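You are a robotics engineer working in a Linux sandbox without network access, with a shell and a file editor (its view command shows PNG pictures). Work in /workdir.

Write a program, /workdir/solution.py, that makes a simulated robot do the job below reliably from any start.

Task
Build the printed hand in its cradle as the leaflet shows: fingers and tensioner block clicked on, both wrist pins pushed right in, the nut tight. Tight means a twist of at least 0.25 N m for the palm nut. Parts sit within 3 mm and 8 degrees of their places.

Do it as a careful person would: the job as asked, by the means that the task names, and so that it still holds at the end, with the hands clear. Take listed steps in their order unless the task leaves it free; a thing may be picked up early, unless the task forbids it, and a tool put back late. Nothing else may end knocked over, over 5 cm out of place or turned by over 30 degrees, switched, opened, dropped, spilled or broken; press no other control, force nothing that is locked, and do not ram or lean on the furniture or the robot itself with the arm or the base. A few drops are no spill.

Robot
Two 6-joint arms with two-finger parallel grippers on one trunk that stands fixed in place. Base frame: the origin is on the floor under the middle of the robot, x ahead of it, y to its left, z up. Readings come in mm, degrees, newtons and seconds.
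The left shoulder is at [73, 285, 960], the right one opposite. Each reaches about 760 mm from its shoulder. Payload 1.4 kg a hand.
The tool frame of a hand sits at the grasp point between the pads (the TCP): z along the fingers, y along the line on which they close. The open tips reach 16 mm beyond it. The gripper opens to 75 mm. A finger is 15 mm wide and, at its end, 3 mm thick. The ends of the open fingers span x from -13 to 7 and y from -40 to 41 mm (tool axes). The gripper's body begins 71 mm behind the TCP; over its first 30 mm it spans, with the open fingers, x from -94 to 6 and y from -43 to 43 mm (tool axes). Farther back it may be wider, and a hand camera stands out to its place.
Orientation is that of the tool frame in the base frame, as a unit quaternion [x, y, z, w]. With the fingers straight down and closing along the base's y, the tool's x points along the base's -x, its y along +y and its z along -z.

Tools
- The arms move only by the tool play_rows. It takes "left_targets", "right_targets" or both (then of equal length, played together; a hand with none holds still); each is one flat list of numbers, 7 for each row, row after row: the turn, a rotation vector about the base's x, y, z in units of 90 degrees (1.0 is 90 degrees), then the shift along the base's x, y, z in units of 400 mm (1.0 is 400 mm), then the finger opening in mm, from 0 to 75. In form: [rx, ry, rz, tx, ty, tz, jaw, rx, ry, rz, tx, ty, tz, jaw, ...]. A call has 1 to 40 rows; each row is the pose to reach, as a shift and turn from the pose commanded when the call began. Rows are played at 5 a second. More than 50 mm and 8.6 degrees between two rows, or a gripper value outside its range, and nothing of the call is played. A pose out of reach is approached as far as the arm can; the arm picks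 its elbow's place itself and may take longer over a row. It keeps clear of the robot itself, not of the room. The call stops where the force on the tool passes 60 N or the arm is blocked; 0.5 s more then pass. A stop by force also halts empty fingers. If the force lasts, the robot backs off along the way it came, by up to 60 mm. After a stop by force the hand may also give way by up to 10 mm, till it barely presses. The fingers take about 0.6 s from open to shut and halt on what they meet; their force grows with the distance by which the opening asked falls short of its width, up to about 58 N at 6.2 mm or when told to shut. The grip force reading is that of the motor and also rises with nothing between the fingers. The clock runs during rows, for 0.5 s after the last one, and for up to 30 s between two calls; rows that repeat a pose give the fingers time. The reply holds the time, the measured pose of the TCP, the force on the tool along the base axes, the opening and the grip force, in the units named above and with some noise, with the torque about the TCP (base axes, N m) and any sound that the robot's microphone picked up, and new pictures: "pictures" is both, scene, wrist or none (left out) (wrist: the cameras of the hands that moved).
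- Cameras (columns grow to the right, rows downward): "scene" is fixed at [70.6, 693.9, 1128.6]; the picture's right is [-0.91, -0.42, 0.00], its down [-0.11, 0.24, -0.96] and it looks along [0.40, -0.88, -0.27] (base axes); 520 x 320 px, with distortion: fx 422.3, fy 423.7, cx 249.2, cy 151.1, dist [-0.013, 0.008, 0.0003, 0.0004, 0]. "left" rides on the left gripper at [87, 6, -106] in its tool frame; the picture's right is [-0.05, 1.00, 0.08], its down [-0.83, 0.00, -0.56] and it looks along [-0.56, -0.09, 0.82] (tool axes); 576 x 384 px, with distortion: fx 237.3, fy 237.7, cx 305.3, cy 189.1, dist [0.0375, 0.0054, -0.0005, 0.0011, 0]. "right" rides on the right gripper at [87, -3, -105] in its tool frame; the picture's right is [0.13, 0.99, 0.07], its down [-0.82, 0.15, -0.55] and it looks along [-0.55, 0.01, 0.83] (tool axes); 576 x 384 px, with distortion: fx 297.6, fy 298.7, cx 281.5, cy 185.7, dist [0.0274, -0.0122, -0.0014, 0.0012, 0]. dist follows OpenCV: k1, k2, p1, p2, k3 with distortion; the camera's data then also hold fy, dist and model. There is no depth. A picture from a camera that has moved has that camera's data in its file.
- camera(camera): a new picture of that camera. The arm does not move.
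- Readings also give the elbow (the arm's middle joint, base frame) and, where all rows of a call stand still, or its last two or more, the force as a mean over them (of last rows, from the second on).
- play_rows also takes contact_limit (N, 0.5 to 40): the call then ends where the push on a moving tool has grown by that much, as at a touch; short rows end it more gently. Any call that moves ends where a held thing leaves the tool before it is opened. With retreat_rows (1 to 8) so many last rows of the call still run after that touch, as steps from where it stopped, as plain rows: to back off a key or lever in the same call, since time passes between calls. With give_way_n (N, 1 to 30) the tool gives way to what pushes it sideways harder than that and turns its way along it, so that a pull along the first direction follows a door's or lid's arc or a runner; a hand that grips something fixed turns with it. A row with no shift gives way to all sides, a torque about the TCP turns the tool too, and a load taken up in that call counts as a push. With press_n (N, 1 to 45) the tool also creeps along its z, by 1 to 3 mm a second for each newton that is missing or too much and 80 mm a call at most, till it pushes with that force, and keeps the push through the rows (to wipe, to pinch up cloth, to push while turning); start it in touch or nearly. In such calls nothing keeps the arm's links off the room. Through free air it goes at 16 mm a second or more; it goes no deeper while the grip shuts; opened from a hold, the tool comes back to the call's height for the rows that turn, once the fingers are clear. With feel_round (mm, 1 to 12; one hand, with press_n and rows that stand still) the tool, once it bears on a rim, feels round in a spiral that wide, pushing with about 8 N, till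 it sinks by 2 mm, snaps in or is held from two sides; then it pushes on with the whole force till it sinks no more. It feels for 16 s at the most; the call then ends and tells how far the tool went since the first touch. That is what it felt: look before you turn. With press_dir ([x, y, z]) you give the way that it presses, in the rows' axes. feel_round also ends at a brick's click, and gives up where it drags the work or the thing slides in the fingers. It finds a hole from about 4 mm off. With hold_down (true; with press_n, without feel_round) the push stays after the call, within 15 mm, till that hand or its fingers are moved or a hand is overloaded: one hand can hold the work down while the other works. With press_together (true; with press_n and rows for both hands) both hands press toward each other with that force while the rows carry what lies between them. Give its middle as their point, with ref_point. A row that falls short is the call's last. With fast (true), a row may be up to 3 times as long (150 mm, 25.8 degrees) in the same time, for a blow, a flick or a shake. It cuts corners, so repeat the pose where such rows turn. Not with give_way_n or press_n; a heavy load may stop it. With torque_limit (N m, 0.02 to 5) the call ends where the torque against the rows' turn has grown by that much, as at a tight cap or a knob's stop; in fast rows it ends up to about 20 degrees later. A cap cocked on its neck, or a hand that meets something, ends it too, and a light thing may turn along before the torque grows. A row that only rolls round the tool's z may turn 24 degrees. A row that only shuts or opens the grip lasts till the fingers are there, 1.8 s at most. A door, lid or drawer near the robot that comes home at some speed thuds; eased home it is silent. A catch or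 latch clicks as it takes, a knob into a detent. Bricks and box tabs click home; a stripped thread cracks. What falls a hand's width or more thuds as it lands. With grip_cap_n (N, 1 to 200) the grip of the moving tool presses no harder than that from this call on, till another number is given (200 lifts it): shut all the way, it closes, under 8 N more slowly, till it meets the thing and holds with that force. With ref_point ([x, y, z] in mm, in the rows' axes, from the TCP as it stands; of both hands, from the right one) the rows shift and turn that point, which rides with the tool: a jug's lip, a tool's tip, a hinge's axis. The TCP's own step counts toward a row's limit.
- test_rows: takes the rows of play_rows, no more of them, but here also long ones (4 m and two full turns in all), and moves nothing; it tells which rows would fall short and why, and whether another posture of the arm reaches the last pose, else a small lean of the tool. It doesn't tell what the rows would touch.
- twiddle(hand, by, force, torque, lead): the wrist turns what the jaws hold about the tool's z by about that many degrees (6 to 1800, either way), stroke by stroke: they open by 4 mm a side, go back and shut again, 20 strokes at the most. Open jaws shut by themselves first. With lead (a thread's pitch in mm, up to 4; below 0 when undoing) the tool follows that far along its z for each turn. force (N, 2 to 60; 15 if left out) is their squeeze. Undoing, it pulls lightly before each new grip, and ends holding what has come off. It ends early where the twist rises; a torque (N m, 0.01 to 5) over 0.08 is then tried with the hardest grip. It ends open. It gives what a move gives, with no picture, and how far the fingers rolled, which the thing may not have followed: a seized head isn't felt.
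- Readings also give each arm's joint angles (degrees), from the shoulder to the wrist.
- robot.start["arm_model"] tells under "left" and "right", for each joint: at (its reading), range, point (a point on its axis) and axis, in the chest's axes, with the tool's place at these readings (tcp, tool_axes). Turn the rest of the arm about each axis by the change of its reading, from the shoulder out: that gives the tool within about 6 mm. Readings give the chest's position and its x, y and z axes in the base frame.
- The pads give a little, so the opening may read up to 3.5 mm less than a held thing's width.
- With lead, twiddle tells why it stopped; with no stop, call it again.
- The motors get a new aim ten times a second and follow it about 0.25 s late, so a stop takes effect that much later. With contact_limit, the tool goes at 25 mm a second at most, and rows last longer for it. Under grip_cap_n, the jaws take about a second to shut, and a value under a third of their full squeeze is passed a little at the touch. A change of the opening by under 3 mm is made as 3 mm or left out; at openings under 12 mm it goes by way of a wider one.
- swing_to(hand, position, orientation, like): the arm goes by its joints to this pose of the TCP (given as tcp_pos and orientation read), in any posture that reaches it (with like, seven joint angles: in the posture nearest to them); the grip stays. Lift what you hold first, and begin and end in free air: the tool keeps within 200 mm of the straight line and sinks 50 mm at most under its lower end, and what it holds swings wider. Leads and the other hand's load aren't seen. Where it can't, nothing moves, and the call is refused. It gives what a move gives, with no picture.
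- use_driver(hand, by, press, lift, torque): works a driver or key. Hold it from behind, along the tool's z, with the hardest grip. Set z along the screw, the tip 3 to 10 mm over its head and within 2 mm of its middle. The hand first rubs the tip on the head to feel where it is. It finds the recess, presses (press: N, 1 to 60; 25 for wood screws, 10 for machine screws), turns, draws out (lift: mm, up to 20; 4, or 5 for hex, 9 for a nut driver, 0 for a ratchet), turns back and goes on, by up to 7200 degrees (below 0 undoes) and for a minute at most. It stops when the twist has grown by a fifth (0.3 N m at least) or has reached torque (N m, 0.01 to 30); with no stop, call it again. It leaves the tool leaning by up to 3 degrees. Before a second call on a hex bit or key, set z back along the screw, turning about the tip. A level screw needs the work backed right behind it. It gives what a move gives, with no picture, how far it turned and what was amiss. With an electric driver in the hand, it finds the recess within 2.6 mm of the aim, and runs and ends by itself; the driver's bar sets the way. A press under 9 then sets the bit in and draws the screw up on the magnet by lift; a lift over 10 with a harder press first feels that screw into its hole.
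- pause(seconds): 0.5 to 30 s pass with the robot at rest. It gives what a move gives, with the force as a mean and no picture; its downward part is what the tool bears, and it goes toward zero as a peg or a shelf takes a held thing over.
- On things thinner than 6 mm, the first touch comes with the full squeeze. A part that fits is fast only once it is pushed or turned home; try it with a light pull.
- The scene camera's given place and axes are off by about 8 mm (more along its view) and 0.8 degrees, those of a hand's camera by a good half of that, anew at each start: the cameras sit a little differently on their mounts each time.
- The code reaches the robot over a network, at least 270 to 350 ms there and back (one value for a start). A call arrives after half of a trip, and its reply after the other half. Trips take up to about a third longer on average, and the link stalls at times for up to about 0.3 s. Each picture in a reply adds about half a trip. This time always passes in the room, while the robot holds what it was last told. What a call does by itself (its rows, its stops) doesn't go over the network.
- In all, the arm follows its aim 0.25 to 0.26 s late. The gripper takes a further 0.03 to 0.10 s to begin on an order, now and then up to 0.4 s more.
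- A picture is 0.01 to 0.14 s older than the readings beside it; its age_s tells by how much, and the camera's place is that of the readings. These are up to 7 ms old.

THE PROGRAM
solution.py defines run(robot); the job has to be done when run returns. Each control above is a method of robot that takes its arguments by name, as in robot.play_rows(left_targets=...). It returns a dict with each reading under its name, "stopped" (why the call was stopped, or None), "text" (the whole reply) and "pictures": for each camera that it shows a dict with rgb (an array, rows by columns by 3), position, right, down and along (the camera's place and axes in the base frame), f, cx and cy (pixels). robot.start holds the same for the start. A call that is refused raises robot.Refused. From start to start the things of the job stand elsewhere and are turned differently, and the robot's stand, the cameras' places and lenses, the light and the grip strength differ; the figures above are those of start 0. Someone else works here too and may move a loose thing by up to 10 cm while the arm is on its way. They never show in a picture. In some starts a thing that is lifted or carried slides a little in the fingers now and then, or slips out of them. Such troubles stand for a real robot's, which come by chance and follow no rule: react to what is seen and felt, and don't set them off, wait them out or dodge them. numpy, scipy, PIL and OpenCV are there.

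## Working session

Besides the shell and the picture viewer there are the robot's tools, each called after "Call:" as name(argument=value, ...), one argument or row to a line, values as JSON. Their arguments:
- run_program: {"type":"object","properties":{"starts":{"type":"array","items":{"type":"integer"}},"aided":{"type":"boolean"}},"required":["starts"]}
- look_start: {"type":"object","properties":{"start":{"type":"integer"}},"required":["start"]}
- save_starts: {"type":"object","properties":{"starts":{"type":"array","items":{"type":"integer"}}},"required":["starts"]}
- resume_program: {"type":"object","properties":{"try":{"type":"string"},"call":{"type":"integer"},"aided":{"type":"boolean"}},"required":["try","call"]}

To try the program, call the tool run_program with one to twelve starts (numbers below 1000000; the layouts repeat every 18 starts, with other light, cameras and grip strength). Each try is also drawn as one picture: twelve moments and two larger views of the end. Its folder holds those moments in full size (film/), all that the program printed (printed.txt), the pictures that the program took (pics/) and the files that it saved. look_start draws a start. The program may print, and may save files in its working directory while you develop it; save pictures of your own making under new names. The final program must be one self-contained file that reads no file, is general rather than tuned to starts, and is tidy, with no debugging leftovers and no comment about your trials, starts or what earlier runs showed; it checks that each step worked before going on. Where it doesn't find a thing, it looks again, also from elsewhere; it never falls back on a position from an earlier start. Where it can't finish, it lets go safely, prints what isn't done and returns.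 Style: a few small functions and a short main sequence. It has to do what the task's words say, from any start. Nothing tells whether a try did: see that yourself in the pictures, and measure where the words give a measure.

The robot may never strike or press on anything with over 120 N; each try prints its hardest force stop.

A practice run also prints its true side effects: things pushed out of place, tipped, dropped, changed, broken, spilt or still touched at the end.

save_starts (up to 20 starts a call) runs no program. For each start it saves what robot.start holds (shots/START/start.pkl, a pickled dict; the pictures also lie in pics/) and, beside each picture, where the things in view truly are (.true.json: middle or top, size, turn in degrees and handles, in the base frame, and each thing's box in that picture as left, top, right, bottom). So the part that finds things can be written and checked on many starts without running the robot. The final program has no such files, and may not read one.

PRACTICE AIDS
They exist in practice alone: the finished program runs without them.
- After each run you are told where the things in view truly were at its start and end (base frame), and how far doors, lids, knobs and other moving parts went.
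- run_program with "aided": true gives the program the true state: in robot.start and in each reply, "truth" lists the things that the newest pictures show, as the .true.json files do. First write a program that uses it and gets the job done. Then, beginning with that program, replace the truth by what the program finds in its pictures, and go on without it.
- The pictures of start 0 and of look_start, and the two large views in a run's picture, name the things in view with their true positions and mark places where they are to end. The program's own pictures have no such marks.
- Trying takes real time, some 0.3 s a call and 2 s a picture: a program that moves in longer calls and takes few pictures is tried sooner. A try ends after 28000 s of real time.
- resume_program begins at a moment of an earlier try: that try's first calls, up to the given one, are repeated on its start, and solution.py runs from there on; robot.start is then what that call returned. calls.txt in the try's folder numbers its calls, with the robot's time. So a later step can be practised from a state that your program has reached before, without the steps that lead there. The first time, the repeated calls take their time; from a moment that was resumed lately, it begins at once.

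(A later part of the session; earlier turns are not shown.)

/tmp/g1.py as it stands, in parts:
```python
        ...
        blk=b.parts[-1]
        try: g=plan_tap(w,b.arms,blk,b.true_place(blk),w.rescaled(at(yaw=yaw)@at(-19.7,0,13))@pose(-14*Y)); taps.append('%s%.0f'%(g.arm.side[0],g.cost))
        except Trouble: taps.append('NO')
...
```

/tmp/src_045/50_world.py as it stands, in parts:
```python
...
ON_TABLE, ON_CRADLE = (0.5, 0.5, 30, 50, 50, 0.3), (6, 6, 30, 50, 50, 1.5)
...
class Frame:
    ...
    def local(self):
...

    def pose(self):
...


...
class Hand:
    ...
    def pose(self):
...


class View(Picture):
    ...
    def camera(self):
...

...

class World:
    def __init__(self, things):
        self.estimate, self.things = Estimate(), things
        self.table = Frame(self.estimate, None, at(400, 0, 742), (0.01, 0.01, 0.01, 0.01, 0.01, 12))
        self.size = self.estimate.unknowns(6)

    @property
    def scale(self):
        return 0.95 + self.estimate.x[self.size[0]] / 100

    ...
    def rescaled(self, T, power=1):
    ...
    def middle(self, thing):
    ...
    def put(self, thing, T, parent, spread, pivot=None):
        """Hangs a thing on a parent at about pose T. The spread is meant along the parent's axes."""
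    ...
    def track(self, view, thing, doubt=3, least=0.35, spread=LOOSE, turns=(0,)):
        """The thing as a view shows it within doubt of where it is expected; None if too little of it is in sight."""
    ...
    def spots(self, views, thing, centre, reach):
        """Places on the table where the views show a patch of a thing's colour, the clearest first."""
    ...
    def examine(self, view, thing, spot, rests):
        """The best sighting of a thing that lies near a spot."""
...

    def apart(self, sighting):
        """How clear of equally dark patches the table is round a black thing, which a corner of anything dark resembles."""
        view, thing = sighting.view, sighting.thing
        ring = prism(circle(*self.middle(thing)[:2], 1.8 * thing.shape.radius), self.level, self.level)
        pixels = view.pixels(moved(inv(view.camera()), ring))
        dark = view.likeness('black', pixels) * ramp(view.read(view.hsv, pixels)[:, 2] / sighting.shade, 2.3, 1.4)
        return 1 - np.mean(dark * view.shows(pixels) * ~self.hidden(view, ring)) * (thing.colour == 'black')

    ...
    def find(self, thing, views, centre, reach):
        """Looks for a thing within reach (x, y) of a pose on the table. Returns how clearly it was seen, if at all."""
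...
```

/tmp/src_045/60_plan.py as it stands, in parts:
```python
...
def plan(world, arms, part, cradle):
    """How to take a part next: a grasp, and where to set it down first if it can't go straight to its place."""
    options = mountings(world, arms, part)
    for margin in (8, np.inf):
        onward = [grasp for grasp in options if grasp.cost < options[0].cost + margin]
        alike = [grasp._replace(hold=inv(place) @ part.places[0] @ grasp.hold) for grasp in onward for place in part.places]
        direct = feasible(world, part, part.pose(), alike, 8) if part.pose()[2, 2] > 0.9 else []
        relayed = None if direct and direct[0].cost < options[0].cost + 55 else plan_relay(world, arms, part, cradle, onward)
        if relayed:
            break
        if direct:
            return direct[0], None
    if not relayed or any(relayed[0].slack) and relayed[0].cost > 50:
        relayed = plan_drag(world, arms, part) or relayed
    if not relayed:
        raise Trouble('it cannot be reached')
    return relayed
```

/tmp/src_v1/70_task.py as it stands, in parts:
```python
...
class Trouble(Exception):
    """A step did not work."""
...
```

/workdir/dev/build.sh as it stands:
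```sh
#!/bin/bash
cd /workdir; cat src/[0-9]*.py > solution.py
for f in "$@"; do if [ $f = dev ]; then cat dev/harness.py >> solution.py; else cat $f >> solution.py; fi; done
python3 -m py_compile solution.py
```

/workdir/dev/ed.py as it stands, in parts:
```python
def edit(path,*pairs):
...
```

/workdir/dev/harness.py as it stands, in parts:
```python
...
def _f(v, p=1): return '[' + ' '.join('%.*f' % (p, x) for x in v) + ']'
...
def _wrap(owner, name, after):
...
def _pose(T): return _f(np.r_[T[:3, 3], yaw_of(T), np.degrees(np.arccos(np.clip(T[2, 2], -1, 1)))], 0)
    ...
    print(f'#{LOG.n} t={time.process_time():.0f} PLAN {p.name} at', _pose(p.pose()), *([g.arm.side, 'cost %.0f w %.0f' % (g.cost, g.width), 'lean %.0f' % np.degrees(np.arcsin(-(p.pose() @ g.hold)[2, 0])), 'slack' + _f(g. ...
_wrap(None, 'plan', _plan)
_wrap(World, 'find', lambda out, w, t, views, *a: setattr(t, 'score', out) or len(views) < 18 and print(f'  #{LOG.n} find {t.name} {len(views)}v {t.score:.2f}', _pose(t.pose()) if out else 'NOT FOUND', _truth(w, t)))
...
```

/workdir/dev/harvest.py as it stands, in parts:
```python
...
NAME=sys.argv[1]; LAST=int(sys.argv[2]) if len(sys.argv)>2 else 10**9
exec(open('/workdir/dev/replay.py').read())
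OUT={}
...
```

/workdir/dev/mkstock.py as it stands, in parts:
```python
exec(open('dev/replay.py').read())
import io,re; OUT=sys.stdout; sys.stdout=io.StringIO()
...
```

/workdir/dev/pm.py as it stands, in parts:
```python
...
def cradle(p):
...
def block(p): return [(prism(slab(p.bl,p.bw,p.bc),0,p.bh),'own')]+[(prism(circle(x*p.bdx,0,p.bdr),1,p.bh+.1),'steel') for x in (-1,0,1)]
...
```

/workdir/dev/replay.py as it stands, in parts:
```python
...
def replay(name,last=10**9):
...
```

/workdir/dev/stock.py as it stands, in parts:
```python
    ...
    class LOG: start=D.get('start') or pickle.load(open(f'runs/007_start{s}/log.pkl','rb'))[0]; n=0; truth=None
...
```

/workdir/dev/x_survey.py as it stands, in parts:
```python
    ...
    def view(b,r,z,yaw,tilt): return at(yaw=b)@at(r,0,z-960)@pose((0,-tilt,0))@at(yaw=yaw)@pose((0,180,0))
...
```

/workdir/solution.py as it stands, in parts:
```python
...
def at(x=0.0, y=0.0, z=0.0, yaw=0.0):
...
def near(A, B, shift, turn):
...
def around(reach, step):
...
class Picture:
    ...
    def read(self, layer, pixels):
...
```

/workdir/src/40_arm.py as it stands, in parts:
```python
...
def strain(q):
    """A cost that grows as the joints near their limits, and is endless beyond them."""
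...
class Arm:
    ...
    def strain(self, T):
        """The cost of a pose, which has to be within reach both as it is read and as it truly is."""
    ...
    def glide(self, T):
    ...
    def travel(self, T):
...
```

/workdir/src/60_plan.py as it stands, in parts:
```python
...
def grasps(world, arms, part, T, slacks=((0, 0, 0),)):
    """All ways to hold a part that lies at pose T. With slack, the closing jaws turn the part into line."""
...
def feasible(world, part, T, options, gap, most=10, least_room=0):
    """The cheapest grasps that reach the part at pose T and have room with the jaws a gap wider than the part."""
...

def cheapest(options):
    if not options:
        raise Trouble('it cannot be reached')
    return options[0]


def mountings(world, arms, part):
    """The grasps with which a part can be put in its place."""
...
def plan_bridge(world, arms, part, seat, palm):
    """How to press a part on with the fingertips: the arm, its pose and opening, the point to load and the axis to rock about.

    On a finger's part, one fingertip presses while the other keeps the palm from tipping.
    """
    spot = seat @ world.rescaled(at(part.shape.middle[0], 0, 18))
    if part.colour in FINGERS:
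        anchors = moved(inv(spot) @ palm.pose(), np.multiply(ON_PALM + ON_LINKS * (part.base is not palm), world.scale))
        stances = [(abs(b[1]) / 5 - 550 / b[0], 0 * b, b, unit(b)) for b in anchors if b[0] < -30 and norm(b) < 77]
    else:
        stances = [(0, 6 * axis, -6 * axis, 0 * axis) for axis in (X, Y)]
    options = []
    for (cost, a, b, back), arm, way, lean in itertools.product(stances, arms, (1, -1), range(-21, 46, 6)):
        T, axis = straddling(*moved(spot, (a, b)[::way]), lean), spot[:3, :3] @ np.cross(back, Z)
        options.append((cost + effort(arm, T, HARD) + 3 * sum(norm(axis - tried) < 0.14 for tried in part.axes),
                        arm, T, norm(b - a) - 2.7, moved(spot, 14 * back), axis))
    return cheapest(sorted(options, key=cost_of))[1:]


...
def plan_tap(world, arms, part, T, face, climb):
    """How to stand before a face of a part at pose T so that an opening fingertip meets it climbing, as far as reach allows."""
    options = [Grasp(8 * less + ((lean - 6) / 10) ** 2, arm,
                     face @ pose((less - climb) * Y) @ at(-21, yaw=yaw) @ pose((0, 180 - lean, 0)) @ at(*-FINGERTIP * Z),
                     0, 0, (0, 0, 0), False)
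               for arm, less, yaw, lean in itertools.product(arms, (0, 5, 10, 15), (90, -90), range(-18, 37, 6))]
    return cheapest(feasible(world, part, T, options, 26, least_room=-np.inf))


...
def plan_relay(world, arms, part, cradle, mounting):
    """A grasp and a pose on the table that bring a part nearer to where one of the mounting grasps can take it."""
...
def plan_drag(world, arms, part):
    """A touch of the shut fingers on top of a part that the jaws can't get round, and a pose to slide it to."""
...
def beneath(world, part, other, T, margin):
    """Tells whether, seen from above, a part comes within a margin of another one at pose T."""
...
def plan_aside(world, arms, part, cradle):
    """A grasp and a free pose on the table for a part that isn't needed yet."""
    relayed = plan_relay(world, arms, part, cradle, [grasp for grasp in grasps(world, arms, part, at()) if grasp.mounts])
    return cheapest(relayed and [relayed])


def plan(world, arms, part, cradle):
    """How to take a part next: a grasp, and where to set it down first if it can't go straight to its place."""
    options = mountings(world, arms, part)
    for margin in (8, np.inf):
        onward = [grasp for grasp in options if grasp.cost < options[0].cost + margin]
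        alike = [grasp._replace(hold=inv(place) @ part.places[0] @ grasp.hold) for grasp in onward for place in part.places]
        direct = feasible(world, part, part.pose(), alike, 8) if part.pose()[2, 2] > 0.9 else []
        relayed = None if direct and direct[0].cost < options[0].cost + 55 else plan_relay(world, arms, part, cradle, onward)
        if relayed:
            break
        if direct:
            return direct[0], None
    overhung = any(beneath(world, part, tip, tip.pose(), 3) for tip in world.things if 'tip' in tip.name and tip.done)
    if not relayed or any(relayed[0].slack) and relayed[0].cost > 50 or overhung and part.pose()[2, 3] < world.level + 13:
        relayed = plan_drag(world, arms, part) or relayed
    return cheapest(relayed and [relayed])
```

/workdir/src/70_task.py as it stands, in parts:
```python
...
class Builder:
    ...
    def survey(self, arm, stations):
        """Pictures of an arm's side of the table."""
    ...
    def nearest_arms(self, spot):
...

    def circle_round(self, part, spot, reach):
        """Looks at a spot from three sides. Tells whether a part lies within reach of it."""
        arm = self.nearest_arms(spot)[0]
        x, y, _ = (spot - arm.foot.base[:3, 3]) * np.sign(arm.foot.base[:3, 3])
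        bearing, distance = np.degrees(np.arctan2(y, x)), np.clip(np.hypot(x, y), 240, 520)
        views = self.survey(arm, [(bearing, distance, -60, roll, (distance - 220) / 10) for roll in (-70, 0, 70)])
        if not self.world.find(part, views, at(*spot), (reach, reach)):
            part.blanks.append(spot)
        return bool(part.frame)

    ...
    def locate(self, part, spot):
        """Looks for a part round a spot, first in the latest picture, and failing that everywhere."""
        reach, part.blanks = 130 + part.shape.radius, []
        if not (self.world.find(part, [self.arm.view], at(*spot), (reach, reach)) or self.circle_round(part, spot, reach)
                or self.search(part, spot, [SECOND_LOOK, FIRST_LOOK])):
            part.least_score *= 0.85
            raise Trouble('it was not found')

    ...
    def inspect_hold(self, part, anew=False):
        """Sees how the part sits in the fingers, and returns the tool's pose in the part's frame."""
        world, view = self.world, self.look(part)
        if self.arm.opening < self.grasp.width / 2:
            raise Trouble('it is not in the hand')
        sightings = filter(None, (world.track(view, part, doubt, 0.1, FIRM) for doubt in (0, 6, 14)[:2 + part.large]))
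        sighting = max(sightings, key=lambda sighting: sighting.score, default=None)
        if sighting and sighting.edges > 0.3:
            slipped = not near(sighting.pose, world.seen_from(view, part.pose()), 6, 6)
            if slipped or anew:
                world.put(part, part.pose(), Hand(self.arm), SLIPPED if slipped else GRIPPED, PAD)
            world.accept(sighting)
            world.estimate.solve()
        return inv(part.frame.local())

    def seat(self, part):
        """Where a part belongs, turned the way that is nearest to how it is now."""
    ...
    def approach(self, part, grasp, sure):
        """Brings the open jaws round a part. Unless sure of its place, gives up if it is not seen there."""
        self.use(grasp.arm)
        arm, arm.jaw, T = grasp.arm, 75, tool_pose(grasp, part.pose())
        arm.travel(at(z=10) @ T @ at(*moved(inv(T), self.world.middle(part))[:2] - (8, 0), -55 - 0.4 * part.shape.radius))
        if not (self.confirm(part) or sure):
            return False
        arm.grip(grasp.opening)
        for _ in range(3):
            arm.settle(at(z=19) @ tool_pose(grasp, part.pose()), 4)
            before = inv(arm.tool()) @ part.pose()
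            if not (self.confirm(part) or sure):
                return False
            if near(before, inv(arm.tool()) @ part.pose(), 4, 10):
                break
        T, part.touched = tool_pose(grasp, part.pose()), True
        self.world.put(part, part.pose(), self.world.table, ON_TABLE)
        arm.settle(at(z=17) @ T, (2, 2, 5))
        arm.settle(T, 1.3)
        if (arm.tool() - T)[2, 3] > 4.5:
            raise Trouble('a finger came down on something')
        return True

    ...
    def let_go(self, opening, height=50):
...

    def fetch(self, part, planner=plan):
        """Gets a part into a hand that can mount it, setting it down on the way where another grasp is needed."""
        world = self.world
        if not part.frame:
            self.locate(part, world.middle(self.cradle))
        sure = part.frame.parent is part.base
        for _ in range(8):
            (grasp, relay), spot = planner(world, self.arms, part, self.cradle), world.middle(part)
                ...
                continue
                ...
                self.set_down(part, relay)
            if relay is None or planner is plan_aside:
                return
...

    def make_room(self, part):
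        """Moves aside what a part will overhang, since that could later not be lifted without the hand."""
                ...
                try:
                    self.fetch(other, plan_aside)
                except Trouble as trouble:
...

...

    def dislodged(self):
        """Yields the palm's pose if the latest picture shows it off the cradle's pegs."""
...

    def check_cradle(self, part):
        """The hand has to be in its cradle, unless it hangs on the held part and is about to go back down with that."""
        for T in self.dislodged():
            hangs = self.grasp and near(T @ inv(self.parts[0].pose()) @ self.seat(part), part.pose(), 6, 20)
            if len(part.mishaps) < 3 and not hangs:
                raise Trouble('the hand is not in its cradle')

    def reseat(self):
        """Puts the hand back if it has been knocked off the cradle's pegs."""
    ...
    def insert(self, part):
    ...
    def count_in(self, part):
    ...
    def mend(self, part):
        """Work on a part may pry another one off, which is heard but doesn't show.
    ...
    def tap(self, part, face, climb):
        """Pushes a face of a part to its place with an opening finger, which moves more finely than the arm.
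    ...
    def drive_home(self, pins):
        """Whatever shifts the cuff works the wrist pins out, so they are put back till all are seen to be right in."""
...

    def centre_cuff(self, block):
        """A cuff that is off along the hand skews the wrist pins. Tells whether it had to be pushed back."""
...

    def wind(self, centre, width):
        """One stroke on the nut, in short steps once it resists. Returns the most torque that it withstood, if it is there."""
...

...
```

```bash
cd /workdir && python3 - <<'E'
import sys; sys.path.insert(0,'/workdir/dev'); from ed import edit
edit('src/60_plan.py',
('''def cheapest(options):
    if not options:
        raise Trouble('it cannot be reached')
    return options[0]
''','''def required(choice):
    if not choice:
        raise Trouble('it cannot be reached')
    return choice
'''),
("return cheapest(sorted(options, key=cost_of))[1:]","return min(options, key=cost_of)[1:]"),
("return cheapest(feasible(world, part, T, options, 26, least_room=-np.inf))","return required(feasible(world, part, T, options, 26, least_room=-np.inf))[0]"),
('''    relayed = plan_relay(world, arms, part, cradle, [grasp for grasp in grasps(world, arms, part, at()) if grasp.mounts])
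    return cheapest(relayed and [relayed])
''','''    return required(plan_relay(world, arms, part, cradle, [grasp for grasp in grasps(world, arms, part, at()) if grasp.mounts]))
'''),
('''    options = mountings(world, arms, part)
    for margin''','''    overhung = any(beneath(world, part, tip, tip.pose(), 3) for tip in world.things if 'tip' in tip.name and tip.done)
    if overhung and (dragged := plan_drag(world, arms, part)):
        return dragged
    options = mountings(world, arms, part)
    for margin'''),
('''    overhung = any(beneath(world, part, tip, tip.pose(), 3) for tip in world.things if 'tip' in tip.name and tip.done)
    if not relayed or any(relayed[0].slack) and relayed[0].cost > 50 or overhung and part.pose()[2, 3] < world.level + 13:
        relayed = plan_drag(world, arms, part) or relayed
    return cheapest(relayed and [relayed])
''','''    if not relayed or any(relayed[0].slack) and relayed[0].cost > 50:
        relayed = plan_drag(world, arms, part) or relayed
    return required(relayed)
'''))
edit('src/50_world.py',
('''    def apart(self, sighting):''','''    def clearest(self, sightings, least=0.4):
        """The pose that the best of some sightings tells, in a list that is empty if none of them is clear."""
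        clear = sorted((sighting for sighting in sightings if sighting and sighting.edges > least), key=score_of)
        return [sighting.view.camera() @ self.rescaled(sighting.pose) for sighting in clear[-1:]]

    def apart(self, sighting):'''),
('''class World:
''','''def score_of(sighting):
    return sighting.score


class World:
'''))
for f in ('src/50_world.py','src/70_task.py'):
    s=open(f).read().replace('key=lambda sighting: sighting.score','key=score_of'); open(f,'w').write(s)
edit('src/70_task.py',
("def fetch(self, part, planner=plan):","def fetch(self, part, only_aside=False):"),
('''where another grasp is needed."""
        world = self.world
''','''where another grasp is needed."""
        world, planner = self.world, plan_aside if only_aside else plan
'''),
("planner is plan_aside:","only_aside:"),
(("    def circle_round(","        if not self.world.find(part, views, at(*spot)"),'''    def surround(self, spot):
        """Pictures of a spot from three sides."""
        arm = self.nearest_arms(spot)[0]
        x, y, _ = (spot - arm.foot.base[:3, 3]) * np.sign(arm.foot.base[:3, 3])
        bearing, distance = np.degrees(np.arctan2(y, x)), np.clip(np.hypot(x, y), 240, 520)
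        return self.survey(arm, [(bearing, distance, -60, roll, (distance - 220) / 10) for roll in (-70, 0, 70)])

    def circle_round(self, part, spot, reach):
        """Tells whether a part is seen within reach of a spot."""
'''),
("self.world.find(part, views, at(*spot)","self.world.find(part, self.surround(spot), at(*spot)"),
('''        reach, part.blanks = 130 + part.shape.radius, []
''','''        reach, part.blanks = 130 + part.shape.radius, []
        if any(other.mounted and other.base is part for other in self.parts):
            return self.world.put(part, required(self.seek_palm(spot))[0], self.world.table, ON_CRADLE)
'''),
(("    def dislodged(self):","    def check_cradle("),'''    def see_palm(self, least=0.4):
        """Lists the palm's pose if the latest picture shows it on or beside the cradle's pegs."""
        return self.world.clearest([self.world.track(self.arm.view, self.parts[0], 20, 0.25, turns=around(16, 4))], least)

    def seek_palm(self, spot):
        """Lists the palm's pose if it lies anywhere round a spot, be it on top of the cradle."""
        world, palm, views = self.world, self.parts[0], self.surround(spot)
        patches = world.spots(views, palm, at(*spot), (200, 200))[:3]
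        return world.clearest(world.examine(view, palm, patch, palm.rests) for view in views for patch in patches)

    def dislodged(self):
        palm, play = self.parts[0], 5.5 + 5 * self.arm.view.stretch
        return [T for T in self.see_palm() if not near(T, self.seat(palm), play, 6)] if palm.mounted else []

'''),
('''        for T in self.dislodged():
            self.world.put(palm, T, self.world.table, ON_CRADLE)
            palm.mounted = False
''','''        afar = [] if self.see_palm(0.25) else self.seek_palm(self.world.middle(palm))
        for T in [T for T in afar if not near(T, self.seat(palm), 15, 14)] if afar else self.dislodged():
            self.world.put(palm, T, self.world.table, ON_CRADLE)
            palm.mounted = palm.done = False
'''))
edit('dev/harness.py',("_wrap(None, 'plan', _plan)","_wrap(None, 'plan', _plan); _wrap(None, 'plan_aside', _plan)\n_wrap(Builder, 'seek_palm', lambda out, b, s: print(f'  #{LOG.n} SEEK', *map(_pose, out), EX[-9:], [t for t in LOG.truth or [] if 'printed' in t['name']][:1])); EX = []\n_wrap(World, 'examine', lambda out, *a: EX.append('%.2f' % out.edges))"))
E
sed -i 's/w.rescaled(at(yaw=yaw)@at(-19.7,0,13))@pose(-14\*Y))/w.rescaled(at(yaw=yaw)@at(-19.7,0,13)),14)/' /tmp/g1.py; dev/build.sh dev; grep -n cheapest solution.py; python3 /tmp/g1.py | cut -c1-18 | tr '\n' ' '; sed -n '/def reseat/,/# Joining/p' src/70_task.py
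```

```text
1167:    """The cheapest grasps that reach the part at pose T and have room with the jaws a gap wider than the part."""
0 ['r0', 'r1'] pur 1 ['r5', 'r0'] sec 2 ['r6', 'r0'] fir 3 ['r9', 'r0'] 4 ['r1', 'r1'] yel 5 ['r2', 'r0'] gre 6 ['r0', 'r82'] gr 7 ['l0', 'l8'] yel 8 ['r5', 'r0'] red 10 ['r1', 'r0'] pu 11 ['l0', 'l53'] s 12 ['r0', 'l11'] c 13 ['r2', 'r0'] 14 ['l0', 'l4'] pu 15 ['r6', 'r0'] gr 16 ['r1', 'r4'] te 17 ['r0', 'r1'] re     def reseat(self):
        """Puts the hand back if it has been knocked off the cradle's pegs."""
        palm = self.parts[0]
        self.overview()
        afar = [] if self.see_palm(0.25) else self.seek_palm(self.world.middle(palm))
        for T in [T for T in afar if not near(T, self.seat(palm), 15, 14)] if afar else self.dislodged():
            self.world.put(palm, T, self.world.table, ON_CRADLE)
            palm.mounted = palm.done = False
            self.add(palm)

    # Joining
```

```bash
cd /workdir && python3 - <<'E'
import sys; sys.path.insert(0,'/workdir/dev'); from ed import edit
edit('src/60_plan.py',("return min(options, key=cost_of)[1:]","return min(required(options), key=cost_of)[1:]"))
edit('src/70_task.py',
("        if any(other.mounted and other.base is part for other in self.parts):\n","        if part is self.parts[0] and self.parts[1].mounted:\n"),
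(("    def centre_cuff(","    def wind("),'''    def centre_cuff(self, block, pins):
        """A cuff that is off along the hand skews the wrist pins, so it is pushed back by the block."""
        cuff = block.base
        for tries_left in (3, 2, 1, 0):
            off = (inv(self.seat(cuff)) @ cuff.pose())[0, 3]
            cuff.done = abs(off) < 1.8
            if abs(off) < 0.7 or not tries_left:
                return
            self.tap(block, at(yaw=180 * (off > 0)) @ at(-19.7, 0, 13), 14)
            self.mend(block)
            self.drive_home(pins)

'''),
('''        for _ in range(3):
            if builder.centre_cuff(block):
                builder.mend(block)
                builder.drive_home(pins)
''','''        builder.centre_cuff(block, pins)
'''),
("self.fetch(other, plan_aside)","self.fetch(other, only_aside=True)"))
E
cat > dev/x_knock.py <<'E'

# fault injection: carry the hand off its pegs once, and hide that from the builder
_add3 = Builder.add; KNOCKED = []
def _add4(b, p):
    w, palm = b.world, b.parts[0]
    if p.name == 'green tip' and any(o.frame and o is not t and b.parts.index(o) > b.parts.index(t) and beneath(w, o, t, t.base.pose() @ w.rescaled(t.places[0]), 10) for t in b.parts[6:11] for o in b.parts[6:]): KNOCKED.append(0)
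    if p.name == 'red tip' and not KNOCKED:
        KNOCKED.append(1); rng = np.random.default_rng(int(w.level * 1e4)); palm.mounted = False
        b.fetch(palm); arm, hold = b.arm, inv(palm.frame.local())
        for _ in range(200):
            d = rng.uniform(0, 70), rng.uniform(-80, 80), 0, rng.choice((-1, 1)) * rng.uniform(20, 110); T = b.seat(palm) @ at(*d)
            if arm.strain(T @ hold) + arm.strain(at(z=50) @ T @ hold) < 20: break
        print('KNOCK', _f(d, 0), _pose(T))
        arm.travel(at(z=50) @ T @ hold); arm.glide(at(z=12) @ T @ hold); b.let_go(30); b.count_in(palm)
    return _add3(b, p)
Builder.add = _add4
E
dev/build.sh dev; (timeout 500 python3 dev/t_all.py 18 29 > /tmp/a1.txt 2>&1 &) ; cat > /tmp/t_mock3.py <<'E'
exec(open('dev/replay.py').read())
import io; OUT=sys.stdout; sys.stdout=io.StringIO()
b=replay('044_start220',69); sys.stdout=OUT
w=b.world; palm=b.parts[0]; v=b.arm.view
b.surround=lambda spot:[v]; b.overview=lambda:v
print(len(b.see_palm()),b.dislodged()); t=time.time(); b.seek_palm(w.middle(palm)); print(time.time()-t); b.reseat(); b.check_cradle(b.parts[1])
b.see_palm=lambda *a:[]; b.reseat()
b.parts[1].mounted=True; b.locate(palm,w.middle(palm)); print(_pose(palm.pose()),_pose(b.seat(palm)))
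b.count_in(palm); b.count_in(b.parts[14]); b.centre_cuff(b.parts[-1],b.parts[15:17]); print(b.parts[14].done)
b.make_room(b.parts[1])
E
timeout 400 python3 /tmp/t_mock3.py 2>&1 | tail -20 | cut -c1-200; cat /tmp/a1.txt
```

```text
  #69 SEAT 0 e=0.60 st=0.00 [0.2 -0.6 -0.0 -0.1 0.0 1.5]
1 []
  #69 SEEK [421 -349 753 -1 1] ['0.33', '0.33', '0.18', '0.06', '0.12', '0.11', '0.16', '0.30', '0.58'] []
0.0876319408416748
  #69 SEAT 0 e=0.60 st=0.00 [0.2 -0.6 -0.0 -0.1 0.0 1.5]
  #69 SEAT 0 e=0.60 st=0.00 [0.2 -0.6 -0.0 -0.1 0.0 1.5]
  #69 SEEK [421 -349 753 -1 1] ['0.33', '0.18', '0.06', '0.12', '0.11', '0.16', '0.30', '0.58', '0.58'] []
  #69 SEEK [421 -349 753 -1 1] ['0.18', '0.06', '0.12', '0.11', '0.16', '0.30', '0.58', '0.58', '0.58'] []
[421 -349 753 -1 1] [421 -349 752 -1 0]
True
18 r4 r8r2/R0,9 r3/R0,9 r0r2/R0,9 r4/R0,9 r0r2/R0,9 r11/R0,15 r5/R0,21 r11/R0,21 {purple tip r26 [10 0 -6] [536 -49 744 -120 0]}l0r4/R0,15 r0r2/R0,15 r3 r5 r16r2/245 l8r3/OR0,0,-1 r10 r5 r2/R0,9
29 l3 l7/L1,33 r0l7/L1,33 r0l7/L1,33 l0l5/L0,34 r0l3/L0,15 l11/L1,33 r0l12/L4,33 r0l12/L1,33 l17/L2,33 l32~[10 0 -7]l4/L0,15 r0l2 l12 l3/238 l12l2/OL0,12,-1 r9l12 r59l2 l10/L0,9
```

```bash
cd /workdir && dev/build.sh dev dev/x_knock.py && rm -rf /tmp/src_046 && cp -r src /tmp/src_046
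```

```text
(no output)
```

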